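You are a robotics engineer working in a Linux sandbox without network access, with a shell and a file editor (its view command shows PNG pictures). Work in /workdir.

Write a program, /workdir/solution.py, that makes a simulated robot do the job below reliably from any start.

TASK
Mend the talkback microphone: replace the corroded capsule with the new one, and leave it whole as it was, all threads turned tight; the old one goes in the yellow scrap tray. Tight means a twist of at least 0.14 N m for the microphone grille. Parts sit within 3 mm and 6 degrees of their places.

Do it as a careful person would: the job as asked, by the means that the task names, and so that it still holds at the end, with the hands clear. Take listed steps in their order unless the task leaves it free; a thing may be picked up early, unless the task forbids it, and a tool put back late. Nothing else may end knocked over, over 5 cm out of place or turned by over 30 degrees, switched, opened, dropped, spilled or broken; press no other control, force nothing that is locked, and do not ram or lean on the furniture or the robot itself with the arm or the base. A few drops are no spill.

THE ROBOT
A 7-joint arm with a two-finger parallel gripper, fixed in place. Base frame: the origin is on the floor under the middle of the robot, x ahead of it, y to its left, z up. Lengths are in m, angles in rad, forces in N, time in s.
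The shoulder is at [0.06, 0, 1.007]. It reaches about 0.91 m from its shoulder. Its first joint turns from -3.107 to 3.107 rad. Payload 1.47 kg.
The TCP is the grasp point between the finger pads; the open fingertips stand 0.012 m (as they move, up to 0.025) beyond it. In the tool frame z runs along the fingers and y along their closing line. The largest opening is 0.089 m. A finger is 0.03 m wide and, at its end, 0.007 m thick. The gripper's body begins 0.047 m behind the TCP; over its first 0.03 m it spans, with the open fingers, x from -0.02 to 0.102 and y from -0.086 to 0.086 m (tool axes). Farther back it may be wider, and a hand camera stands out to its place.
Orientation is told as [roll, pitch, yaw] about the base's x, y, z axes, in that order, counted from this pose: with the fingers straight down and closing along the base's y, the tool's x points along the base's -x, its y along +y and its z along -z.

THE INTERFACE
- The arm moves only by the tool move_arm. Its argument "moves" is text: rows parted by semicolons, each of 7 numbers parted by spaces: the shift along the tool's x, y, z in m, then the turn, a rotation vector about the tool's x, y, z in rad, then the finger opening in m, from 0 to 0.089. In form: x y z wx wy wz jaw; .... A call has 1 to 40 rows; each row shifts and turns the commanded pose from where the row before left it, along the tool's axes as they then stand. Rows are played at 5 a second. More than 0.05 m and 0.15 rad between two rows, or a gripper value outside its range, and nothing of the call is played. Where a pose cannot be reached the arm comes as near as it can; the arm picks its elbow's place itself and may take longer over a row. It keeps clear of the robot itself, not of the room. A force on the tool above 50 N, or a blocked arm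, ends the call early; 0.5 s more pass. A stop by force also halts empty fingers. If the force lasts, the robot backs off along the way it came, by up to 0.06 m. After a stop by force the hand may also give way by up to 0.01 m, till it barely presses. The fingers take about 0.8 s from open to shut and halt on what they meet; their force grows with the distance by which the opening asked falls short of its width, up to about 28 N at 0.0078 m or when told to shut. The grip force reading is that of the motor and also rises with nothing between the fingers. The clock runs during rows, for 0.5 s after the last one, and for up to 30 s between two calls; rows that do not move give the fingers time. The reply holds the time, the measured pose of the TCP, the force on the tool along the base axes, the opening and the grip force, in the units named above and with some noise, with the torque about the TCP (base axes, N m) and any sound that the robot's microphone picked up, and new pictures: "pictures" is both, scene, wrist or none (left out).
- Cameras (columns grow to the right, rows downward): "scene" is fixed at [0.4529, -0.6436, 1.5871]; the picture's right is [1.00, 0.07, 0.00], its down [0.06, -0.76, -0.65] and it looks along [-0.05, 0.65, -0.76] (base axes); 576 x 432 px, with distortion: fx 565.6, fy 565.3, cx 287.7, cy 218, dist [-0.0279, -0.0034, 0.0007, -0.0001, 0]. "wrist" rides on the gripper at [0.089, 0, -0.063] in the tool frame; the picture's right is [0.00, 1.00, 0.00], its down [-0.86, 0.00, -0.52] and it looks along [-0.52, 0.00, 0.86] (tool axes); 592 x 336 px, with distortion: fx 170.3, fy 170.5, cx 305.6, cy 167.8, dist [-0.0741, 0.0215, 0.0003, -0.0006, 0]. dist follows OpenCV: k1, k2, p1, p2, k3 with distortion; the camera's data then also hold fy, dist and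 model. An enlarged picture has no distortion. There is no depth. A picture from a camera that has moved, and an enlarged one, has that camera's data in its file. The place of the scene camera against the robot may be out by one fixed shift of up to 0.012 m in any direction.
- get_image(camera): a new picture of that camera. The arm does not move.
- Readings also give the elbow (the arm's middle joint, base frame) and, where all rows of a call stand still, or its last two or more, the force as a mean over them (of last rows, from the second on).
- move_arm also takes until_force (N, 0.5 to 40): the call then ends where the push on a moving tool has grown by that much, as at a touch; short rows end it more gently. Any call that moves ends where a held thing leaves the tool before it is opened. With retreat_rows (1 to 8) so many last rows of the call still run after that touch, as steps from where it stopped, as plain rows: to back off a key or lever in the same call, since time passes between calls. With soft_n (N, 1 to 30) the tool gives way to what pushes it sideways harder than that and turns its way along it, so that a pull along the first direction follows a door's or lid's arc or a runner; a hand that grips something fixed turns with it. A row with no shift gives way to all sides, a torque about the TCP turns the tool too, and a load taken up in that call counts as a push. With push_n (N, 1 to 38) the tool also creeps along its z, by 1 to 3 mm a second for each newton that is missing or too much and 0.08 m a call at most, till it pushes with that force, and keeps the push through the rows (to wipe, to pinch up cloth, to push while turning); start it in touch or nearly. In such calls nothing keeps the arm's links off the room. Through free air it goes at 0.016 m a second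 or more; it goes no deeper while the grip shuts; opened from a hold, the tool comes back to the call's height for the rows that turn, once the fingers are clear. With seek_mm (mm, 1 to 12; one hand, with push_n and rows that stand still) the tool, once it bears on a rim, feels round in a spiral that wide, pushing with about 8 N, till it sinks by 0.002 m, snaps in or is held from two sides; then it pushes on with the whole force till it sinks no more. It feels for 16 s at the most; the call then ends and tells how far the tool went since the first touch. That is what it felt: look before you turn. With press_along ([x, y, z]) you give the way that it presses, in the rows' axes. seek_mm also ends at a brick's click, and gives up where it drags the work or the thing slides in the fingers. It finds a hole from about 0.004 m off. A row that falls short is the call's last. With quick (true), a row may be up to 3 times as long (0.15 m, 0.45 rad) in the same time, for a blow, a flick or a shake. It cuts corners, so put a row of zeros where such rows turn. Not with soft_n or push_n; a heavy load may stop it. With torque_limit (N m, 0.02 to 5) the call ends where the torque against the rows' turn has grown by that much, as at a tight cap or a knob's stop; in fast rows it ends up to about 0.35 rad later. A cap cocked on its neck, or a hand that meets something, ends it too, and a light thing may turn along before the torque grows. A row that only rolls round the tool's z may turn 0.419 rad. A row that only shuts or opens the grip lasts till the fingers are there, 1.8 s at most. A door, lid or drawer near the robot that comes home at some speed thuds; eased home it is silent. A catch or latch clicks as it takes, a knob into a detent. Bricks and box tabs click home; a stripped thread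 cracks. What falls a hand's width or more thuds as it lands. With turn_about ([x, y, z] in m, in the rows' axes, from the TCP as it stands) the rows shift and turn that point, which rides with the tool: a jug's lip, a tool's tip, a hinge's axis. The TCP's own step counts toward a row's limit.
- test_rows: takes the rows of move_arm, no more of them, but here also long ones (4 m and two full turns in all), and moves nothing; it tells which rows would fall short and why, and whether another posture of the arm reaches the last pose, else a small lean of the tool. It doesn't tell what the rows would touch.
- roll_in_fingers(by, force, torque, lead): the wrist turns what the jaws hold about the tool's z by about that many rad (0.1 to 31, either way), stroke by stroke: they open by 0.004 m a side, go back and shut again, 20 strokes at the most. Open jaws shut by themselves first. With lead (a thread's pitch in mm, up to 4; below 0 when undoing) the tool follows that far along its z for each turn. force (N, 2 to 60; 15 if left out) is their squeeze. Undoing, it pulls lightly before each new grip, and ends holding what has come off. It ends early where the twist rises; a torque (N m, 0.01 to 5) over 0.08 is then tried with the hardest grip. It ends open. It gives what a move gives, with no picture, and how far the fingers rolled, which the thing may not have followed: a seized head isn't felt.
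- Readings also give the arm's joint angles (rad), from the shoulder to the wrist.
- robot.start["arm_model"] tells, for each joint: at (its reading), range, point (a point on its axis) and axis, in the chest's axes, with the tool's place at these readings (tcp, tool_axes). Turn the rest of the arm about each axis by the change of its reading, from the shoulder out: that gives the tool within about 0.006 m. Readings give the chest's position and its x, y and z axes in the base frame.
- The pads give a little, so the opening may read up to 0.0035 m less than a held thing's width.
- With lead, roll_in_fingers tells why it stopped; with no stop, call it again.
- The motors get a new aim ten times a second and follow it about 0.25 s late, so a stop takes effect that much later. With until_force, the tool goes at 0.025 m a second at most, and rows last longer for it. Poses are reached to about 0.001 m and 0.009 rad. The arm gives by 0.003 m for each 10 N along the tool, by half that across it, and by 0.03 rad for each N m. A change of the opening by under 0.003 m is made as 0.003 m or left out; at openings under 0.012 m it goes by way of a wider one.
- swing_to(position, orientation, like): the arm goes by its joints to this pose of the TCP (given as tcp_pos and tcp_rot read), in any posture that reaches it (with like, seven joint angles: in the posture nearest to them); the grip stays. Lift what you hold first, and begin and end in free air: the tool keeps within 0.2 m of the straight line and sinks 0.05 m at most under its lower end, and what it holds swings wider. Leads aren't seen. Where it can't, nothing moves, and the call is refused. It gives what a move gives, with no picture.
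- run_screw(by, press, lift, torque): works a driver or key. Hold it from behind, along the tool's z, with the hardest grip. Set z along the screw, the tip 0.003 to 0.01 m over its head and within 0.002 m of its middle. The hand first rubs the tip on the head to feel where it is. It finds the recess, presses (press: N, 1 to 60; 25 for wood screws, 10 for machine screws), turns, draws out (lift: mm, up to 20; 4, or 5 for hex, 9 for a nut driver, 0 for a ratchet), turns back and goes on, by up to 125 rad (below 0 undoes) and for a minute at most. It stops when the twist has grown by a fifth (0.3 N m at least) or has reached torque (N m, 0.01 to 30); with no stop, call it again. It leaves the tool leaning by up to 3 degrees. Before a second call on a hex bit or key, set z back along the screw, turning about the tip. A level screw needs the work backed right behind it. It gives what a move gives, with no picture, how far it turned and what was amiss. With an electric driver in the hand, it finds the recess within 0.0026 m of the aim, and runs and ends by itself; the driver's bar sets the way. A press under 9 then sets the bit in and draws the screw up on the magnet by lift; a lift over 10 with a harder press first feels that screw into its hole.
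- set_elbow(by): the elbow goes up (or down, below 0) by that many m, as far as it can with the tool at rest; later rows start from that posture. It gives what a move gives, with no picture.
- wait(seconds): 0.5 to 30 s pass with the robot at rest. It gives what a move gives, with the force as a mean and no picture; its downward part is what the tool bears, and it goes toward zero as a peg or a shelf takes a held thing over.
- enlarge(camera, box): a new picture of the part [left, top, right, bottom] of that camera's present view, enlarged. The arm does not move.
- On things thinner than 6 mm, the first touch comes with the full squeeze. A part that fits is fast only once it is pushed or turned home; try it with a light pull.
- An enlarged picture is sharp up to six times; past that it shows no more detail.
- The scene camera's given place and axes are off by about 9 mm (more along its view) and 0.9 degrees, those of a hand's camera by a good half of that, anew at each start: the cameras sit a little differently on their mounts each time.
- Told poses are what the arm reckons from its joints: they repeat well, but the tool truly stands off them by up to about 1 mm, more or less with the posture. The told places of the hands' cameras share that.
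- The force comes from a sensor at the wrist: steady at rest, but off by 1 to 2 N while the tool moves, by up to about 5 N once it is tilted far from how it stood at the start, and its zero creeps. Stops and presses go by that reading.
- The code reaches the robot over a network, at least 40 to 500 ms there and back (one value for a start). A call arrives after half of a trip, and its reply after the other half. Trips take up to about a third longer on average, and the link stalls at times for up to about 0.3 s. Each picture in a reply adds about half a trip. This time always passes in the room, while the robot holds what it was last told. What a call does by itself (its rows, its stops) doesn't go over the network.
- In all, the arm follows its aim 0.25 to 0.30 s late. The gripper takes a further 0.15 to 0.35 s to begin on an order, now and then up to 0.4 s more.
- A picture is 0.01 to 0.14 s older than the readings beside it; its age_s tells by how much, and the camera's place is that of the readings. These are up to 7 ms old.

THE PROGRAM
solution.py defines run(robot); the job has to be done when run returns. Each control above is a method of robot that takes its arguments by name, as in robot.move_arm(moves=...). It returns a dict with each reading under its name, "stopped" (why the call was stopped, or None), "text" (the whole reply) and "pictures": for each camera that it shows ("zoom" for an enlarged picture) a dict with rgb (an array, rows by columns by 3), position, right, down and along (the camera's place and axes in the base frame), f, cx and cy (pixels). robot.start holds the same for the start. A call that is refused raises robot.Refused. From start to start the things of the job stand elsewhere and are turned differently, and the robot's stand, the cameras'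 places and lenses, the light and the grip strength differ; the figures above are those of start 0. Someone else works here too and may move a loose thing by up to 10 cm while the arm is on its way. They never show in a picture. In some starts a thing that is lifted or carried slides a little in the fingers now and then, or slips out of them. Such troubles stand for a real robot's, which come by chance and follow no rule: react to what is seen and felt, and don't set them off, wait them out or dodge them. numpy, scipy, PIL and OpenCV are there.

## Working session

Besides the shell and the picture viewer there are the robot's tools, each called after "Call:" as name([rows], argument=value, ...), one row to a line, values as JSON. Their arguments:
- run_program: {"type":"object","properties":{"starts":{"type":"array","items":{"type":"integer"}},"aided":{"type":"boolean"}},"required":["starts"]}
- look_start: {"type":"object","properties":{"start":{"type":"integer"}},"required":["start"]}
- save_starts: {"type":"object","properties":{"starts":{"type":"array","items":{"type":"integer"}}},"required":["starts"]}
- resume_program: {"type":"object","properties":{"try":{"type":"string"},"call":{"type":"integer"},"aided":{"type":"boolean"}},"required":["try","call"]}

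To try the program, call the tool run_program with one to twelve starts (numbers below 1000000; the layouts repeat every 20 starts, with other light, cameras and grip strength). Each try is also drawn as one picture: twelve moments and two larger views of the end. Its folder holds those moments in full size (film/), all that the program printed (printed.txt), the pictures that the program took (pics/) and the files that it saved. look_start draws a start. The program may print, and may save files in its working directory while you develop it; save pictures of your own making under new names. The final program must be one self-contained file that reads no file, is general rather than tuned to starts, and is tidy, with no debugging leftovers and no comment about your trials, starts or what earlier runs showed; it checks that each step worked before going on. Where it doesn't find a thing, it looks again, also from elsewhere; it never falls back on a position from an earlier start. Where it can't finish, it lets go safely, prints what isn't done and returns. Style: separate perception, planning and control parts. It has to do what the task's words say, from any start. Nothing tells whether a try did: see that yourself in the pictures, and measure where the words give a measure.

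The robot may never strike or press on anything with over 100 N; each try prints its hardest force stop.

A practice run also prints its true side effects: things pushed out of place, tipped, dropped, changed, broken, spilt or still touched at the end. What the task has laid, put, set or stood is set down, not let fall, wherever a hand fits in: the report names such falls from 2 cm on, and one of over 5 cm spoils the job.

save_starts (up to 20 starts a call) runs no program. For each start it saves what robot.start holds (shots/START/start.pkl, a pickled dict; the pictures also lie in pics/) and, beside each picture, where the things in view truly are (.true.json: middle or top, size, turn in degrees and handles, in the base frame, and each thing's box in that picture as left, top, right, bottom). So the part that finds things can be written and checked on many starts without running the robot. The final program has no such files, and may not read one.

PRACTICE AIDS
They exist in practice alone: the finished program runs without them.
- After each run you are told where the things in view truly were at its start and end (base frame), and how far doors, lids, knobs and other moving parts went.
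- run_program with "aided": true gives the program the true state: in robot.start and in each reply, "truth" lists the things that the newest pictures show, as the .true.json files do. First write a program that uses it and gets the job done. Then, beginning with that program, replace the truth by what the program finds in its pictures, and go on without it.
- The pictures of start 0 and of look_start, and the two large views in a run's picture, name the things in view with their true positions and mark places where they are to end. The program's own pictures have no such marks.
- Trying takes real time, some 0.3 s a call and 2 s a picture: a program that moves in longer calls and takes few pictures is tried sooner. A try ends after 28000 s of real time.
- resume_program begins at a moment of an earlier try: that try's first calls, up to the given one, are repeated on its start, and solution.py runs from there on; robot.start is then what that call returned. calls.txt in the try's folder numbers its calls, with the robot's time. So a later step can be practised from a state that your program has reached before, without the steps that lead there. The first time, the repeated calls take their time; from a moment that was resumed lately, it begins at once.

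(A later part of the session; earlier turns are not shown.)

```bash
cd /workdir; ls; ls dev; cat dev/p0_head.py dev/p1_things.py
```

```text
aided1.py
aided2.py
aided3.py
dev
lib.py
lib2.py
pics
pr.sh
runs
sheet.py
shots
solution.py
start0
tmp
bundle.py
col.py
common.py
p0_head.py
p1_things.py
p2_see.py
t1.py
t2.py
t3.py
t4.py
t5.py
t6.py
"""Mends the talkback microphone.

The grille is unscrewed and the foam liner lifted off, the corroded capsule goes into the scrap
tray, the new capsule is pressed home, and liner and grille go back on, the grille turned tight.

The file has four parts: the things, perception, planning and control; the job is at its end.
Lengths are in m, angles in rad, forces in N, all in the robot's base frame unless noted.
"""
from collections import namedtuple

import cv2
import numpy as np
from scipy.spatial.transform import Rotation

X, Y, UP = np.eye(3)


def unit(vector):
    return vector / np.maximum(np.linalg.norm(vector, axis=-1, keepdims=True), 1e-12)


def turn(vector):
    """The matrix of a rotation vector."""
    return Rotation.from_rotvec(vector).as_matrix()


def wrap(angle):
    return (angle + np.pi) % (2 * np.pi) - np.pi


def heading(angle):
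    return np.array([np.cos(angle), np.sin(angle), 0.0])


def bearing(vector):
    return np.arctan2(vector[1], vector[0])


def at_height(point, height):
    return np.array([point[0], point[1], height])


def level_distance(a, b):
    return np.linalg.norm((np.asarray(a) - b)[..., :2], axis=-1)


def grid(half, step):
    """Level offsets that fill a disc."""
    line = np.arange(-round(half / step), round(half / step) + 1) * step
    points = np.stack(np.meshgrid(line, line, [0.0]), -1).reshape(-1, 3)
    return points[np.linalg.norm(points, axis=1) <= half + 1e-9]


class Pose(namedtuple("Pose", "point axes")):
    """A frame: its origin, and its axes as the columns of a matrix."""

    @property
    def axis(self):
        return self.axes[:, 2]

    @property
    def lean(self):
        return np.arccos(np.clip(self.axis[2], -1, 1))

    def place(self, points):
        return self.point + np.asarray(points) @ self.axes.T

    def local(self, points):
        return (np.asarray(points) - self.point) @ self.axes

    def carry(self, other):
        """Where a pose that is given in this frame stands."""
        return Pose(self.place(other.point), self.axes @ other.axes)

    def inverse(self):
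        return Pose(-self.point @ self.axes, self.axes.T)

    def shifted(self, offset):
        return Pose(self.point + offset, self.axes)


def upright(point):
    return Pose(np.array(point, float), np.eye(3))


# ---------------------------------------------------------------------------------------------
# The things
# ---------------------------------------------------------------------------------------------

# Colours as tints: brightness, redness and yellowness against those of the bench's wood.
# Chrome mirrors the bench.
WOOD = CHROME = (0.0, 0.0, 0.0)
TEAL = (-0.18, -1.22, -0.52)
BLACK = (-0.58, -0.20, -0.16)
ORANGE = (-0.18, 0.90, 0.57)
MESH = (-0.12, -0.55, -0.45)
YELLOW = (-0.11, 0.06, 1.20)
GOLD = (-0.02, 0.04, 0.75)
BRASS = (-0.20, 0.22, 0.72)
RUST = (-0.65, 1.30, 0.80)
TARNISH = (-0.16, 0.05, 0.03)


class Solid:
    """A solid about the z axis. Its profile runs from foot to top in rows of radius (mm), height (mm)
    and the colour of the band that follows. It is round unless a section scales the radius by angle."""

    SECTORS = 72

    def __init__(self, profile, section=np.ones_like):
        self.profile, self.section = profile, section
        knots, colours = [], []
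        for (r0, z0, colour), (r1, z1, _) in zip(profile, profile[1:]):
            pieces = int(np.ceil(np.hypot(r1 - r0, z1 - z0) / 2.5))
            knots += list(np.linspace((r0, z0), (r1, z1), pieces, endpoint=False))
            colours += [colour] * pieces
        self.knots = np.array(knots + [profile[-1][:2]]) / 1000
        self.colours = np.array(colours)
        self.radius, self.height = self.knots.max(0)
        angles = np.arange(self.SECTORS) * 2 * np.pi / self.SECTORS
        self.corners = self._spin(angles)
        self.rims = self._spin(angles + np.pi / self.SECTORS)
        self.faces = (self.rims[1:] + self.rims[:-1]) / 2
        self.around = np.roll(self.corners, -1, 1) - self.corners
        self.normals = unit(np.cross(unit(self.around[1:] + self.around[:-1]), np.diff(self.rims, axis=0)))
        self.hull = self.corners[:, ::6].reshape(-1, 3)

    def _spin(self, angles):
        r, z = self.knots[:, :1] * self.section(angles), self.knots[:, 1:]
        return np.stack(np.broadcast_arrays(r * np.cos(angles), r * np.sin(angles), z), -1)

    def middle(self, pose):
        return pose.place(UP * self.height / 2)

    def contains(self, points, skin=0.0):
        """Which points lie deeper than skin inside."""
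        x, y, z = np.moveaxis(points, -1, 0)
        girth = np.interp(z, self.knots[1:-1, 1], self.knots[1:-1, 0]) * self.section(np.arctan2(y, x))
        return (z > skin) & (z < self.height - skin) & (np.hypot(x, y) < girth - skin)

    def blocks(self, starts, directions, skin=0.0004):
        """Which rays run through the solid."""
        steps = np.arange(0.002, 1.5 * np.hypot(self.height, 2 * self.radius), 0.002)
        return self.contains(starts[:, None] + directions[:, None] * steps[:, None], skin).any(1)

    def facing(self, eye):
        return np.einsum("kjc,kjc->kj", self.normals, eye - self.faces) > 0

    def edges(self, eye):
        """The outline and the colour borders seen from eye, in the solid's frame: points, their
        tangents, a point on the inner side of each, and the inner and the outer colour."""
        seen = self.facing(eye)
        colour = np.broadcast_to(self.colours[:, None], self.faces.shape)
        rims = (self.rims[1:-1], self.around[1:-1], lambda a: a[:-1], lambda a: a[1:])
        seams = ((self.corners[1:] + self.corners[:-1]) / 2, np.diff(self.corners, axis=0),
                 lambda a: np.roll(a, 1, 1), lambda a: a)
        found = []
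        for points, tangents, one, other in (rims, seams):
            border = one(seen) & other(seen) & (one(colour) != other(colour)).any(-1)
            for inner, outer, pick in ((one, other, border | one(seen) & ~other(seen)),
                                       (other, one, other(seen) & ~one(seen))):
                beyond = np.where(border[pick][:, None], outer(colour)[pick], WOOD)
                inside = inner(self.faces)[pick] - 0.002 * inner(self.normals)[pick] * ~border[pick][:, None]
                found.append((points[pick], tangents[pick], inside, inner(colour)[pick], beyond, border[pick]))
        points, tangents, inside, inner, outer, border = (np.concatenate(a) for a in zip(*found))
        sight = unit(eye - points)
        keep = (np.linalg.norm(inner - outer, axis=1) > 0.3) & (np.linalg.norm(np.cross(unit(tangents), sight), axis=1) > 0.3)
        keep &= ~self.blocks(points, sight) & (border | ~self.blocks(points, -sight))
        return points[keep], tangents[keep], inside[keep], inner[keep], outer[keep]


def capsule(side, face):
    return Solid([(0, 0, BLACK), (12, 0, BLACK), (12, 7.4, side), (12, 27.4, BLACK), (12, 30.8, BLACK),
                  (10, 30.8, face), (0, 30.8, face)])


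NEW, OLD = capsule(CHROME, GOLD), capsule(RUST, TARNISH)
LINER = Solid([(0, 0, BLACK), (14, 0, ORANGE), (18.4, 0, ORANGE), (18.4, 31.4, ORANGE), (15.9, 36.4, ORANGE),
               (8.5, 38.5, ORANGE), (0, 38.5, ORANGE)])
GRILLE = Solid([(0, 0, MESH), (21, 0, CHROME), (24.7, 0, CHROME), (24.7, 10.1, MESH), (25.6, 21, MESH),
                (26.6, 24.7, CHROME), (27.2, 24.7, CHROME), (27.2, 28.7, MESH), (26.4, 34, MESH),
                (24.4, 44.5, MESH), (17.7, 53, MESH), (8, 56, MESH), (0, 57.2, MESH)])

BODY = [(0, 0, TEAL), (57.8, 0, TEAL), (57.8, 9.8, TEAL), (52, 11, TEAL), (7.5, 24, TEAL), (7.5, 59, TEAL),
        (9.6, 59, TEAL), (17.7, 73, TEAL), (24.3, 108, TEAL), (24.3, 118, TEAL)]
THREAD = [(20.8, 118, BRASS), (20.8, 125, BRASS)]
PEG = [(5.1, 125, BLACK), (5.1, 131, BLACK), (4.5, 132, BLACK), (0, 132, BLACK)]
SHOULDER, DECK = 0.118, 0.125


def topped(below, part, height):
    """The microphone with a part on it."""
    side = [row for row in part.profile if row[1] > 0 or row[0] == max(r for r, z, _ in part.profile if z == 0)]
    return Solid(below + [(r, z + 1000 * height, colour) for r, z, colour in side])


BARE = Solid(BODY + THREAD + PEG)
WITH_OLD, WITH_NEW, WITH_LINER = (topped(BODY + THREAD, part, DECK) for part in (OLD, NEW, LINER))
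WHOLE = topped(BODY, GRILLE, SHOULDER)
TRAY = Solid([(0, 0, YELLOW), (43, 0, YELLOW), (44, 25, YELLOW), (0, 25, YELLOW)],
             lambda a: (np.cos(a) ** 8 / 1.11 ** 8 + np.sin(a) ** 8) ** -0.125)


def rest(solid, axes):
    """The solid turned so, with its middle over the origin and its lowest point on the level."""
    pose = Pose(np.zeros(3), axes)
    return pose.shifted(-at_height(solid.middle(pose), pose.place(solid.corners)[..., 2].min()))


def toppled(solid, tilt=np.pi / 2):
    """The poses of a solid on its side, and on its head."""
    return [rest(solid, turn(UP * yaw) @ turn(Y * tilt)) for yaw in np.arange(24) * np.pi / 12] + [rest(solid, turn(Y * np.pi))]


class Thing:
    """A loose thing: its shape, which of the three tints give it away, how it may stand or lie, and where it was last seen."""

    def __init__(self, name, solid, stress=(1, 1, 1), standing=None, lying=()):
        self.name, self.solid, self.stress = name, solid, np.array(stress, np.float32)
        self.standing, self.lying = standing or [upright((0, 0, 0))], list(lying)
        self.pose = None
```

```bash
cd /workdir; cat dev/p2_see.py; cat dev/common.py
```

```text
# ---------------------------------------------------------------------------------------------
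# Perception
# ---------------------------------------------------------------------------------------------

TINT = np.array([[1 / 6, 1 / 6, 1 / 6], [3, -3, 0], [0, 1.5, -1.5]], np.float32)


def fingertip(opening):
    """How far the fingertips stand beyond the TCP."""
    return 0.025 - 0.013 * (opening / 0.089) ** 2


class Camera:
    """What is learnt about a camera: the error of its mount and how the bench's wood looks in it."""

    def __init__(self):
        self.mount = upright((0, 0, 0))
        self.wood = None


class View:
    """A picture, the camera that took it and, in `hidden`, the pixels that are of no use."""

    def __init__(self, picture, camera):
        self.camera = camera
        self.rgb = np.asarray(picture["rgb"], np.float32)
        self.told = Pose(np.array(picture["position"], float),
                         np.array([picture[key] for key in ("right", "down", "along")], float).T)
        self.focal = np.array([picture["f"], picture.get("fy") or picture["f"]])
        self.centre = np.array([picture["cx"], picture["cy"]])
        self.lens = np.zeros(5) if picture.get("dist") is None else np.array(picture["dist"], float)
        self.size = np.array(self.rgb.shape[1::-1])
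        self.hidden = np.zeros(self.rgb.shape[:2], np.uint8)
        self._tints = {}

    @property
    def eye(self):
        return self.told.carry(self.camera.mount)

    def project(self, points, eye=None):
        """The pixels of points; those behind the camera fall far outside the picture."""
        local = (eye or self.eye).local(points)
        x, y = np.moveaxis(local[..., :2] / np.maximum(local[..., 2:], 1e-4), -1, 0)
        k1, k2, p1, p2, k3 = self.lens
        rr = np.minimum(x * x + y * y, 6.0)
        scale = 1 + rr * (k1 + rr * (k2 + rr * k3))
        bent = np.stack([x * scale + 2 * p1 * x * y + p2 * (rr + 2 * x * x),
                         y * scale + 2 * p2 * x * y + p1 * (rr + 2 * y * y)], -1)
        return np.where(local[..., 2:] > 1e-4, np.clip(bent * self.focal + self.centre, -1e4, 1e4), -1e4)

    def on_level(self, pixels, height):
        """Where the rays of pixels meet a level plane; far off where they do not."""
        matrix = np.array([[self.focal[0], 0, self.centre[0]], [0, self.focal[1], self.centre[1]], [0, 0, 1]])
        flat = cv2.undistortPoints(np.array(pixels, float).reshape(-1, 1, 2), matrix, self.lens)[:, 0]
        rays = np.c_[flat, np.ones(len(flat))] @ self.eye.axes.T
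        return self.eye.point + rays * ((height - self.eye.point[2]) / np.minimum(rays[:, 2:], -1e-3))

    def scale(self, point):
        """Pixels per m at a point."""
        return self.focal[0] / max(self.eye.local(point)[2], 0.02)

    def tints(self, blur=0.7):
        blur = max(0.7, round(blur * 2) / 2)
        key = (blur, *self.camera.wood)
        if key not in self._tints:
            ratio = (cv2.GaussianBlur(self.rgb, (0, 0), blur) + 4) / (self.camera.wood + 4)
            self._tints[key] = (np.log(ratio) @ TINT.T).astype(np.float32)
        return self._tints[key]

    def shows(self, pixels):
        """Which pixels lie in the picture and are not hidden."""
        inside = ((pixels >= 1) & (pixels <= self.size - 2)).all(-1)
        return inside & (sample(self.hidden, pixels, cv2.INTER_NEAREST) == 0)

    def hide(self, points, margin=0.001):
        """Hides what lies behind the hull of the points."""
        points = np.reshape(points, (-1, 3))
        points = points[self.eye.local(points)[:, 2] > 0.01]
        if len(points) >= 3:
            hull = cv2.convexHull(self.project(points).round().astype(np.int32))
            cv2.fillConvexPoly(self.hidden, hull, 1)
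            cv2.polylines(self.hidden, [hull], True, 1, 1 + int(2 * margin * self.scale(points.mean(0))))

    def hide_fingers(self, tool, opening):
        tip, pad = fingertip(opening), opening / 2
        for side in (-1, 1):
            for front, back, thick in ((tip, tip - 0.02, 0.007), (tip - 0.014, -0.045, 0.016)):
                self.hide(tool.place([(x, side * y, z) for x in (-0.015, 0.015) for y in (pad, pad + thick)
                                      for z in (front, back)]))


def sample(image, pixels, method=cv2.INTER_LINEAR):
    flat = np.reshape(pixels, (-1, 2)).astype(np.float32)
    padded = np.zeros((len(flat) // 1024 + 1, 1024, 2), np.float32)
    padded.reshape(-1, 2)[:len(flat)] = flat
    values = cv2.remap(image, padded, None, method, borderMode=cv2.BORDER_REPLICATE)
    return values.reshape(-1, *image.shape[2:])[:len(flat)].reshape(np.shape(pixels)[:-1] + image.shape[2:])


Outline = namedtuple("Outline", "points pixels normals inner outer")


def outline(solid, pose, view):
    """The edges of a solid in a view; the normals point from the inner colour to the outer."""
    points, tangents, inside, inner, outer = solid.edges(pose.local(view.eye.point))
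    pixels = view.project(pose.place(points))
    along = unit(view.project(pose.place(points + 0.01 * tangents)) - pixels)
    normals = along[:, ::-1] * [1, -1]
    normals *= np.sign(np.sum(normals * (pixels - view.project(pose.place(inside))), 1))[:, None]
    return Outline(points, pixels, normals, inner, outer)


def contrast(inner_tints, outer_tints, expected):
    """How much of the expected step in colour is there: 1 for all of it."""
    return np.sum((inner_tints - outer_tints) * expected, -1) / np.sum(expected ** 2, -1)


def find_edges(solid, pose, view, reach):
    """Looks for each edge of the solid within reach of where it should be. Gives the outline,
    how far off each edge was found (in pixels), and a weight for it."""
    edge = outline(solid, pose, view)
    if not len(edge.points):
        return edge, np.zeros(0), np.zeros(0)
    scale = view.scale(pose.place(edge.points).mean(0))
    step = max(0.5, reach * scale / 20)
    gap = max(2, round(0.0007 * scale / step))
    count = int(np.ceil(reach * scale / step)) + 1
    offsets = np.arange(-count - gap, count + gap + 1) * step
    probes = edge.pixels[:, None] + edge.normals[:, None] * offsets[:, None]
    tints, usable = sample(view.tints(0.0004 * scale), probes), view.shows(probes)
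    strength = contrast(tints[:, :-2 * gap], tints[:, 2 * gap:], (edge.inner - edge.outer)[:, None])
    strength *= usable[:, :-2 * gap] & usable[:, 2 * gap:]
    offsets = offsets[gap:-gap]
    best = 1 + np.argmax((np.minimum(strength, 0.6 + 0.4 * strength) * (1 - 0.5 * (offsets / offsets[-1]) ** 2))[:, 1:-1], 1)
    before, peak, after = (strength[np.arange(len(best)), best + i] for i in (-1, 0, 1))
    shift = np.clip((before - after) / np.minimum(2 * (before + after - 2 * peak), -1e-6), -1, 1)
    weight = np.clip((peak - 0.15) / 0.35, 0, 1) * (before > 0) * (after > 0)
    shown = usable[:, count] & usable[:, count + 2 * gap]
    return Outline(*(a[shown] for a in edge)), (offsets[best] + shift * step)[shown], weight[shown]


Fit = namedtuple("Fit", "pose match edges")


def align(solid, pose, views, slack, frame=np.eye(3), reach=0.004, mount_slack=None):
    """Fits a solid to its edges in the views. The slack tells how far it may be expected to shift
    along and turn about the frame's axes. With mount_slack the camera's mount is fitted too."""
    camera = views[0].camera
    mount = camera.mount
    slack = np.r_[slack, np.zeros(6) if mount_slack is None else mount_slack]
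    free = np.flatnonzero(slack)
    pivot = solid.middle(pose)

    def unpack(values):
        change = np.zeros(12)
        change[free] = values * slack[free]
        axes = turn(frame @ change[3:6]) @ pose.axes
        moved = Pose(pivot + frame @ change[:3] - axes[:, 2] * solid.height / 2, axes)
        return moved, mount.carry(Pose(change[6:9], turn(change[9:])))

    def misses(values):
        moved, tried = unpack(values)
        return np.concatenate([
            (np.sum((view.project(moved.place(edge.points), view.told.carry(tried)) - edge.pixels) * edge.normals, 1)
             - offsets) / view.scale(pivot) for view, (edge, offsets, _) in zip(views, found)])

    values = np.zeros(len(free))
    for span in np.maximum(reach * 0.6 ** np.arange(6), 0.001):
        moved, camera.mount = unpack(values)
        found = [find_edges(solid, moved, view, span) for view in views]
        weight = np.concatenate([weights for _, _, weights in found])
        if len(weight) < 12:
            return Fit(pose, 0.0, 0)
        for _ in range(4):
            miss = misses(values)
            slope = np.stack([(misses(values + 0.01 * step) - miss) / 0.01 for step in np.eye(len(free))], 1)
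            trust = weight / (1 + (miss / (0.25 * span)) ** 2) ** 2 / 0.001 ** 2
            values -= np.linalg.solve(slope.T @ (slope * trust[:, None]) + np.eye(len(free)),
                                      slope.T @ (trust * miss) + values)
    moved, camera.mount = unpack(values)
    return Fit(moved, np.mean(weight * (np.abs(misses(values)) < 0.0007)), len(weight))


def bare_wood(view):
    """Which pixels show the bench."""
    light, red, yellow = np.moveaxis(view.tints(1.0), -1, 0)
    return ((light > -0.45) & (light < 0.3) & (np.abs(red) < 0.3) & (np.abs(yellow) < 0.35) & (view.hidden == 0)).astype(np.uint8)


def level_grid(centre, half, cell):
    line = np.arange(-round(half / cell), round(half / cell) + 1) * cell
    return centre + np.stack(np.meshgrid(line, line, [0.0], indexing="ij"), -1)[:, :, 0]


def suspects(solid, view, centre, half, count):
    """Places round the centre, on its level, where something of the solid's size has wood about it."""
    places = level_grid(centre, half, solid.radius / 5)
    pixels = view.project(places + UP * min(solid.height / 2, 0.02))
    shown = view.shows(pixels).astype(np.float32)

    def mean(values, spread):
        return (cv2.GaussianBlur((values * shown).astype(np.float32), (0, 0), spread)
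                / (cv2.GaussianBlur(shown, (0, 0), spread) + 0.05))

    light, red, yellow = np.moveaxis(sample(view.tints(), pixels), -1, 0)
    odd = np.clip(np.hypot(red, yellow) / 0.4 + np.abs(light - mean(light, 5)) / 0.15 - 0.7, 0, 1)
    score = (mean(odd, 4) - 0.9 * mean(odd, 10)) * (1.1 - mean(odd, 10)) * shown
    peaks = (score >= cv2.dilate(score, np.ones((9, 9), np.uint8))) & (score > 0.03)
    return places[peaks][np.argsort(-score[peaks])[:count]]


def portrait(solid, pose, view, centre, zoom, half):
    """How the solid would look against wood, in a patch about the given pixel, at the given zoom."""
    fine = 3
    corners = ((view.project(pose.place(solid.corners)) - centre) * zoom + half + 0.5) * fine - 0.5
    ahead = np.roll(corners, -1, 1)
    quads = np.stack([corners[:-1], ahead[:-1], ahead[1:], corners[1:]], 2).round().astype(np.int32)
    seen = solid.facing(pose.local(view.eye.point))
    patch = np.zeros(((2 * half + 1) * fine,) * 2 + (3,), np.float32)
    for band, colour in enumerate(solid.colours):
        cv2.fillPoly(patch, list(quads[band, seen[band]]), colour.tolist())
    patch = cv2.resize(patch, (2 * half + 1,) * 2, interpolation=cv2.INTER_AREA)
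    return cv2.GaussianBlur(patch, (0, 0), max(0.8, 1.0 * zoom))


def sweep(thing, view, poses, place, play):
    """Slides each pose over the bench within play of a place. Gives the best likeness, up to 1, and its pose."""
    solid, poses = thing.solid, [pose.shifted(place) for pose in poses]
    middle = solid.middle(poses[0])
    centre, scale = view.project(middle), view.scale(middle)
    zoom = 14 / (solid.radius * scale)
    half = int(1.3 * zoom * max(np.abs(view.project(pose.place(solid.hull)) - centre).max() for pose in poses[::3])) + 1
    margin = int(play * scale * zoom) + 1
    if half > 100:
        return 0.0, poses[0]
    pixels = centre + level_grid(0, half + margin, 1)[..., 1::-1] / zoom
    seen = sample(view.tints(0.8 / zoom), pixels) * view.shows(pixels)[..., None] * thing.stress
    best = (0.0, poses[0])
    for pose in poses:
        model = portrait(solid, pose, view, centre, zoom, half) * thing.stress
        energy = np.sum((model - model.mean((0, 1))) ** 2) + 1e-6
        gain = cv2.matchTemplate(seen, model, cv2.TM_CCOEFF) / energy
        likeness = cv2.matchTemplate(seen, model, cv2.TM_CCOEFF_NORMED) * np.clip(gain / 0.6, 0, 1)
        _, score, _, peak = cv2.minMaxLoc(likeness)
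        if score > best[0]:
            start, end = view.on_level([centre, centre + (np.array(peak) - margin) / zoom], solid.middle(pose)[2])
            best = (score, pose.shifted(end - start))
    return best


def candidates(thing, view, centre, half, poses, count=8):
    """Scored guesses at where the thing is in a wide view, the best first."""
    guesses = [sweep(thing, view, poses, place, 0.012 + thing.solid.radius / 3)
               for place in suspects(thing.solid, view, centre, half, count)]
    return sorted(guesses, key=lambda guess: -guess[0])

import sys,glob,pickle,json,os
D=os.path.dirname(os.path.abspath(__file__))
for f in sorted(glob.glob(D+'/p[0-9]_*.py')): exec(compile(open(f).read(),f,'exec'))
np.set_printoptions(precision=4,suppress=True,linewidth=170)
KEYS={'talkback microphone':'mic','microphone grille':'gri','foam liner':'foam','new capsule':'new','corroded capsule':'old','yellow scrap tray':'tray'}
R0=np.diag([-1.,1.,-1.])
def tr(d): return {KEYS[x['name']]:np.array(x.get('centre',x.get('top'))) for x in d['truth'] if x['name'] in KEYS}
def load(f,cam):
    d=pickle.load(open(f,'rb')); v=View(d['pic'],cam); v.tool=Pose(np.array(d['tcp']),Rotation.from_euler('xyz',d['rot']).as_matrix()@R0); v.opening=d['opening']; v.truth=tr(d); v.name=f.split('/')[-1][:-4]
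    return v
def woodref(views,m):
    a=np.arange(60)*2*np.pi/60
    P=np.concatenate([np.stack([m[0]+r*np.cos(a),m[1]+r*np.sin(a),np.full(60,0.85)],1) for r in (0.075,0.09,0.105)])
    return np.median(np.concatenate([sample(v.rgb,v.project(P))[v.shows(v.project(P))] for v in views]),0)
def draw(v,items,k=1,crop=None,mask=True):
    im=v.rgb[:,:,::-1].astype(np.uint8).copy()
    if mask:
        cs,_=cv2.findContours(v.hidden,cv2.RETR_LIST,cv2.CHAIN_APPROX_NONE); cv2.drawContours(im,cs,-1,(255,0,255),1)
    im=cv2.resize(im,None,fx=k,fy=k,interpolation=cv2.INTER_CUBIC)
    for s,p in items:
        e=outline(s,p,v)
        for q in (e.pixels+0.5)*k-0.5: cv2.circle(im,tuple((q*16).round().astype(int)),14,(0,255,0),-1,cv2.LINE_AA,4)
    if crop: im=im[crop[1]*k:crop[3]*k,crop[0]*k:crop[2]*k]
    return im
def sheet(ims,cols,out):
    h=max(i.shape[0] for i in ims); w=max(i.shape[1] for i in ims); rows=(len(ims)+cols-1)//cols
    S=np.zeros((rows*h,cols*w,3),np.uint8)
    for k,im in enumerate(ims): S[k//cols*h:k//cols*h+im.shape[0],k%cols*w:k%cols*w+im.shape[1]]=im
    cv2.imwrite(out,S)
def calib(run):
    cam=Camera()
    sv=[load(f,cam) for f in sorted(glob.glob(run+'/*survey.pkl'))]; zs=[load(f,cam) for f in sorted(glob.glob(run+'/*_mic.pkl'))]
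    m=sv[0].truth['mic']; cam.wood=woodref(sv,m)
    f=align(WHOLE,upright(at_height(m,0.85)),zs,[0.01,0.01,0,0,0,0],reach=0.008,mount_slack=[0.005]*3+[0.01]*3)
    for v in zs+sv: v.hide_fingers(v.tool,v.opening)
    return cam,f,sv,zs
def hull(solid,pose): return pose.place(solid.corners[:,::6])
```

```bash
cd /workdir; cat lib2.py; cat aided3.py
```

```text
import numpy as np, cv2, pickle
from scipy.spatial.transform import Rotation as Rot
R0=np.diag([-1.,1.,-1.]); UP=np.array([0,0,1.])
def rot_of(rpy): return Rot.from_euler('xyz',rpy).as_matrix()@R0
def down(yaw,pitch=0.): return Rot.from_euler('z',yaw).as_matrix()@Rot.from_euler('y',pitch).as_matrix()@R0
def wrap(a): return (a+np.pi)%(2*np.pi)-np.pi
def project(pic,P):
    P=np.atleast_2d(P)-pic['position']
    z=P@pic['along']; x=P@pic['right']/z; y=P@pic['down']/z
    d=pic.get('dist')
    if d is not None:
        r2=x*x+y*y; k=1+d[0]*r2+d[1]*r2*r2+d[4]*r2**3
        x,y=x*k+2*d[2]*x*y+d[3]*(r2+2*x*x), y*k+d[2]*(r2+2*y*y)+2*d[3]*x*y
    return np.stack([pic['f']*x+pic['cx'],pic.get('fy',pic['f'])*y+pic['cy']],1)
KEYS={'talkback microphone':'mic','microphone grille':'gri','foam liner':'foam','new capsule':'new','corroded capsule':'old','yellow scrap tray':'tray'}
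class Arm:
    def __init__(s,robot):
        s.r=robot; s.T={}; s.n=0; s.jaw=min(0.089,robot.start['opening']); s.cams=dict(robot.start.get('pictures') or {}); s.take('start',robot.start); s.sync()
    def sync(s): s.ap,s.aR=s.p.copy(),s.R.copy()
    def take(s,tag,o):
        s.last=o; s.p=np.array(o['tcp_pos']); s.R=rot_of(o['tcp_rot']); s.yaw=o['tcp_rot'][2]
        s.F=np.array(o.get('mean force',o['wrist_force'])); s.M=np.array(o['wrist_torque']); s.j7=o['joint angles'][6]; s.open=o['opening']
        s.extra=[l for l in o['text'].split('\n') if not l.startswith(('time_s','tcp_','wrist_','mean force','opening','grasp_','joint','elbow','chest','truth'))]
        t=s.truth(o)
        print('%-7s t%.1f p%s r%s F%s T%s o%.4f g%.1f j7 %.2f'%(tag,o['time_s'],o['tcp_pos'],o['tcp_rot'],s.F.round(1).tolist(),o['wrist_torque'],o['opening'],o['grasp_force'],s.j7),[e[:90] for e in s.extra] or '',t)
        return o
    def truth(s,o):
        t=''
        for x in o.get('truth') or []:
            k=KEYS.get(x['name'])
            if k=='tray' and 'top' not in x: continue
            if k:
                v=(x.get('centre',x.get('top')),x['yaw'],x.get('tilt',0))
                if s.T.get(k)!=v: t+=' |%s %s y%d t%d'%(k,*v)
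                s.T[k]=v
        return t
    def at(s,k): return np.array(s.T[k][0])
    def rows(s,tag,rows,**kw):
        for k in range(0,len(rows),40):
            o=s.take(tag,s.r.move_arm(moves='; '.join(' '.join('%.6f'%v for v in r) for r in rows[k:k+40]),**kw))
            if o['stopped'] or 'out of reach' in o['text']:
                s.sync(); return False
        if 'soft_n' in kw or 'push_n' in kw: s.sync()
        return True
    def seg(s,p,R,step,turn,wind=None):
        rv=Rot.from_matrix(R@s.aR.T).as_rotvec()
        if wind is not None:
            rest=Rot.from_matrix(Rot.from_euler('z',-wind).as_matrix()@R@s.aR.T).as_rotvec()
        else: wind,rest=0.,rv
        n=max(1,int(np.ceil(max(np.linalg.norm(p-s.ap)/step,(abs(wind)+np.linalg.norm(rest))/turn))))
        out=[];Rc=s.aR
        for i in range(1,n+1):
            Rn=Rot.from_euler('z',wind*i/n).as_matrix()@Rot.from_rotvec(rest*i/n).as_matrix()@s.aR
            out.append([*(Rc.T@((p-s.ap)/n)),*Rot.from_matrix(Rc.T@Rn).as_rotvec(),s.jaw]); Rc=Rn
        s.ap,s.aR=p,R
        return out
    def wind_to(s,yaw,p):
        daz=wrap(np.arctan2(p[1],p[0]-0.06)-np.arctan2(s.p[1],s.p[0]-0.06))
        d=wrap(yaw-s.yaw)
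        return min((d,d-2*np.pi,d+2*np.pi),key=lambda w:abs(s.j7+daz-w))
    def go(s,p,yaw=None,jaw=None,step=0.04,tag='go',fine=False,hold=0,**kw):
        p=np.array(p,float)
        if jaw is not None: s.jaw=jaw
        s.sync()
        w=0. if yaw is None else s.wind_to(yaw,p)
        R=down(s.yaw if yaw is None else yaw)
        if fine: rows=s.seg(p+0.004*UP,R,step,0.14,w)+s.seg(p,R,0.0041,0.14)
        else: rows=s.seg(p,R,step,0.14,w)
        ok=s.rows(tag,rows+[[0]*6+[s.jaw]]*hold,**kw)
        if ok and fine and np.linalg.norm((s.p-p)[:2])>0.0002:
            s.sync(); ok=s.rows(tag+'+',s.seg(p+0.004*UP,R,step,0.14)+s.seg(p,R,0.0041,0.14))
        return ok
    def shift(s,d,step=0.004,tag='shift',hold=0,**kw):
        return s.rows(tag,s.seg(s.ap+np.array(d,float),s.aR,step,0.14)+[[0]*6+[s.jaw]]*hold,**kw)
    def still(s,n,tag,jaw=None,**kw):
        if jaw is not None: s.jaw=jaw
        return s.rows(tag,[[0]*6+[s.jaw]]*n,**kw)
    def spin(s,ang,dz=0.,per=0.1,hold=0,tag='spin',**kw):
        n=max(1,int(np.ceil(abs(ang)/per-1e-6)))
        s.ap=s.ap+s.aR[:,2]*dz; s.aR=s.aR@Rot.from_rotvec([0,0,ang]).as_matrix()
        return s.rows(tag,[[0,0,dz/n,0,0,ang/n,s.jaw]]*n+[[0]*6+[s.jaw]]*hold,**kw)
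    def keep(s,name,pic,o):
        s.n+=1
        pickle.dump(dict(pic=pic,tcp=s.last['tcp_pos'],rot=s.last['tcp_rot'],opening=s.last['opening'],truth=o.get('truth')),open('%03d_%s.pkl'%(s.n,name),'wb'))
    def snap(s,cam,name):
        o=s.r.get_image(camera=cam); s.keep(name,o['pictures'][cam],o); print('  snap',s.truth(o))
    def zoom(s,cam,P,half,name):
        pic=dict(s.cams[cam])
        if cam=='wrist':
            st=s.r.start; Rs=rot_of(st['tcp_rot']); D=s.R@Rs.T
            pic['position']=s.p+D@(pic['position']-np.array(st['tcp_pos']))
            for k in ('right','down','along'): pic[k]=D@pic[k]
        u,v=project(pic,P)[0]; h,w=pic['rgb'].shape[:2]
        box=[int(max(0,u-half)),int(max(0,v-half)),int(min(w,u+half)),int(min(h,v+half))]
        o=s.r.enlarge(camera=cam,box=box); s.keep(name,o['pictures']['zoom'],o); print('  zoom',s.truth(o))
def zmax(p):
    r=np.hypot(p[0]-0.06,p[1]); return 0.76+np.sqrt(max(0.638**2-(r-0.076)**2,0))
def az(p): return np.arctan2(p[1],p[0]-0.06)
def carry(a,p,yaw,top,**kw):
    p=np.array(p,float)
    if a.p[2]<min(top,zmax(a.p))-0.002: a.go([*a.p[:2],min(top,zmax(a.p))],step=0.02,tag='up')
    q=a.p.copy(); rows=[]; a.sync(); w=a.wind_to(yaw,p); y0=a.yaw
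    n=max(1,int(np.ceil(max(np.linalg.norm((p-q)[:2])/0.03,abs(w)/0.13))))
    for i in range(1,n+1):
        x=q+(p-q)*i/n; x[2]=min(top,zmax(x)); rows+=a.seg(x,down(y0+w*i/n),0.045,0.14)
    a.rows('carry',rows)
    a.go(p,yaw,**kw)
def away(p,m,off=0.):
    return np.arctan2(m[1]-p[1],m[0]-p[0])+off
def heard(a,w): return any(w in e for e in a.extra)
class Lost(Exception): pass
def run(robot):
    import sys
    sys.stdout=open('log.txt','w',buffering=1)
    try: job(robot)
    except Lost: print('LOST')
def job(robot):
    a=Arm(robot)
    m=a.at('gri'); A=az(m); tyaw=np.radians(a.T['tray'][1]); u=np.array([np.cos(tyaw),np.sin(tyaw),0]); v=np.array([u[1],-u[0],0])
    parks=[]
    for s,t in [(0.14,0),(0.14,0.04),(0.14,-0.04),(0.2,0),(0.2,0.04),(0.26,0),(0.26,0.04),(0.32,0),(0.38,0),(0.44,0)]:
        q=m+s*u+t*v
        if all(np.linalg.norm((q-o)[:2])>0.08 for o in parks+[a.at('new')]): parks.append(q)
    pg,pf=parks[:2]
    def at(p,z): return np.array([p[0],p[1],z])
    def centre(z,jaw,yaw,hold=0.):
        a.go(at(m,z),yaw-1.6,fine=True,jaw=jaw)
        a.still(2,'grip',jaw=hold,soft_n=1)
        a.still(1,'open',jaw=jaw)
        a.spin(-1.6,per=0.4)
        a.still(2,'grip',jaw=hold,soft_n=1)
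    def place(p,z,jaw,k):
        carry(a,at(p,z+0.012),away(p,m,0.7),1.065,pictures='wrist'); check(k)
        a.shift([0,0,-0.025],step=0.003,until_force=2,tag='touch')
        a.still(1,'open',jaw=jaw)
    def pick(k,z,jaw,hold):
        a.snap('scene',k); p=a.at(k); y=away(p,m,0.7)
        a.jaw=jaw
        carry(a,at(p,z+0.06),y+1.57,1.07); a.zoom('wrist',a.at(k),50,k)
        for i in range(5):
            if np.linalg.norm(a.at(k)-p)<0.003: break
            print('MOVED',k,p,a.at(k)); p=a.at(k); a.go(at(p,z+0.06)); a.zoom('wrist',a.at(k),50,k)
        p=a.at(k)
        a.go(at(p,z),y,fine=True)
        a.still(2,'grip',jaw=hold)
    def side(name):
        if A>-0.5: return
        a.jaw=0.089
        d=np.array([np.cos(A),np.sin(A),0]); p=at(m,1.045)-0.07*d
        a.go(at(m,1.075),A); a.go(at(p,1.075),A)
        best=max((down(A,s*1.03) for s in (-1,1)),key=lambda R:R[:,2]@d)
        a.rows('side',a.seg(at(p,1.075),best,0.03,0.13)+a.seg(p,best,0.02,0.13)+[[0]*6+[a.jaw]]*2)
        a.zoom('wrist',at(m,0.985),48,'side'+name)
        if name=='gri':
            a.zoom('wrist',at(m,0.93),115,'sideall'); a.zoom('scene',a.p-0.08*a.R[:,2],95,'hand')
        a.rows('side',a.seg(at(p,1.075),best,0.02,0.13)+a.seg(at(p,1.075),down(A),0.03,0.13))
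    def check(k):
        d=a.at(k)-a.p
        print('   HELD',k,(a.R.T@d).round(4),a.T[k][1:])
        if np.linalg.norm(d)>0.04:
            a.take('w',robot.wait(seconds=3)); a.go(at(a.p,1.07),jaw=0.089); a.snap('scene','lost'); a.snap('wrist','lost')
            q=a.at(k)
            if q[2]>0.8:
                carry(a,at(q,1.0),A,1.07); a.snap('wrist','lost'); a.zoom('wrist',a.at(k),40,'lost')
            raise Lost()
    for i in range(4):
        a.go(at(m,1.075),A+0.5+i*np.pi/2,step=0.05); a.snap('wrist','survey'); a.zoom('wrist',at(m,0.93),64,'mic'); a.zoom('scene',a.p+0.08*UP,95,'hand')
    side('gri'); a.go(at(m,1.075),A+4)
    m=a.at('gri')
    a.go(at(m,0.996),fine=True,jaw=0.07)
    a.still(2,'grip',jaw=0.,soft_n=1); a.still(1,'open',jaw=0.066)
    for s in range(7):
        a.spin(2.7-a.j7,per=0.4)
        a.still(2,'grip',jaw=0.,soft_n=1)
        a.spin(-5.3,per=0.14,soft_n=2,tag='undo')
        if s>=2:
            z=a.p[2]; a.shift([0,0,0.004],hold=3,tag='pull')
            if a.p[2]-z>0.002 and a.F[2]>-2: break
            a.shift([0,0,-0.004],tag='back')
        a.still(1,'open',jaw=0.066)
    m=a.p.copy(); zg=a.p[2]-0.004-0.973
    a.shift([0,0,0.06],step=0.01); a.zoom('wrist',a.p-0.03*UP,70,'heldgri')
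    place(pg,0.85+zg,0.075,'gri')
    carry(a,at(m,1.07),A,1.07); side('foam')
    a.jaw=0.055; carry(a,at(m,1.06),A+2,1.06); a.zoom('wrist',at(m,0.995),50,'foam')
    a.go(at(m,1.015),fine=True); a.still(2,'grip',jaw=0.031,soft_n=1)
    a.shift([0,0,0.045],step=0.01); a.zoom('wrist',a.p-0.03*UP,60,'heldfoam')
    place(pf,0.89,0.055,'foam')
    carry(a,at(m,1.07),A,1.07); side('old')
    a.jaw=0.045; carry(a,at(m,1.05),A+2,1.05); a.zoom('wrist',at(m,0.99),45,'old')
    centre(1.002,0.04,A+3.6)
    m=a.p.copy()
    for k in range(12):
        a.shift([0,0,0.003],hold=3,tag='pull')
        if heard(a,'pop') or a.p[2]>m[2]+0.003 or a.F[2]<-15: break
    if a.p[2]<m[2]+0.003:
        for k in range(10):
            a.spin(0.015*(1 if k%2 else -1)*(k+1),hold=3,tag='twist')
            if heard(a,'pop') or a.p[2]>m[2]+0.003: break
    a.go(at(m,1.03),step=0.005); a.zoom('wrist',at(m,1.0),55,'heldold')
    t=a.at('tray'); carry(a,at(t,0.915),tyaw+np.pi,1.03,step=0.02,pictures='wrist'); check('old')
    a.shift([0,0,-0.045],step=0.003,until_force=2,tag='touch'); a.still(1,'open',jaw=0.04)
    carry(a,at(m,1.07),A,1.07); side('bare')
    pick('new',0.878,0.05,0.)
    a.still(1,'open',jaw=0.04); a.spin(1.57 if a.j7<0 else -1.57,per=0.3); a.still(2,'grip',jaw=0.)
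    carry(a,at(m,1.045),A+3.6,1.05); a.zoom('wrist',at(m,1.0),45,'heldnew'); check('new')
    a.go(at(m,0.986+a.p[2]-a.at('new')[2]+0.015),fine=True)
    a.still(8,'seek',push_n=12,seek_mm=3)
    a.still(8,'push',push_n=15,soft_n=2,pictures='scene')
    a.still(1,'open',jaw=0.04)
    a.go(at(m,1.04),fine=True); a.still(1,'shut',jaw=0.)
    a.shift([0,0,-0.02],step=0.003,until_force=2,tag='touch')
    for f in (20,26,32,38):
        a.still(8,'push%d'%f,push_n=f,soft_n=2)
        if heard(a,'snap'): break
    else:
        for k in range(6):
            a.shift([0,0,-0.002],hold=3,tag='more')
            if heard(a,'snap') or a.F[2]>46: break
    a.shift([0,0,0.05],step=0.01); a.zoom('wrist',at(m,0.99),45,'new')
    FJ=0.035; print('FJ',FJ)
    pick('foam',0.89,0.055,FJ); a.still(4,'wait')
    carry(a,at(m,1.065),A+3.6,1.065); a.zoom('wrist',at(m,1.02),55,'heldfoam'); check('foam')
    m=m-(a.at('foam')-a.p)*[1,1,0]
    a.go(at(m,1.05),fine=True)
    a.shift([0,0,-0.04],step=0.003,until_force=1.5,tag='touch'); a.still(1,'open',jaw=0.055); m=a.at('mic'); a.go(at(m,1.06)); a.zoom('wrist',at(m,0.995),50,'foam')
    pick('gri',0.878,0.075,0.)
    a.still(1,'open',jaw=0.07); a.spin(1.57 if a.j7<0 else -1.57,per=0.3); a.still(2,'grip',jaw=0.)
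    carry(a,at(m,1.065),A+5.8,1.065); a.zoom('wrist',at(m,1.03),70,'heldgri'); check('gri')
    a.go(at(m,1.05),fine=True)
    a.shift([0,0,-0.06],step=0.003,until_force=2,tag='touch',pictures='scene')
    for s in range(6):
        ok=a.spin(5.3,per=0.14,push_n=4,soft_n=2,torque_limit=0.1,tag='screw')
        if not ok: break
        a.still(1,'open',jaw=0.066); a.spin(-2.7-a.j7,per=0.4); a.still(2,'grip',jaw=0.,soft_n=1)
    for k in range(10):
        a.spin(0.08,per=0.04,hold=2,tag='tight')
        if abs(a.M[2])>0.4 or heard(a,'heard'): break
    a.still(1,'open',jaw=0.075); a.go(at(m,1.07),pictures='scene')
```

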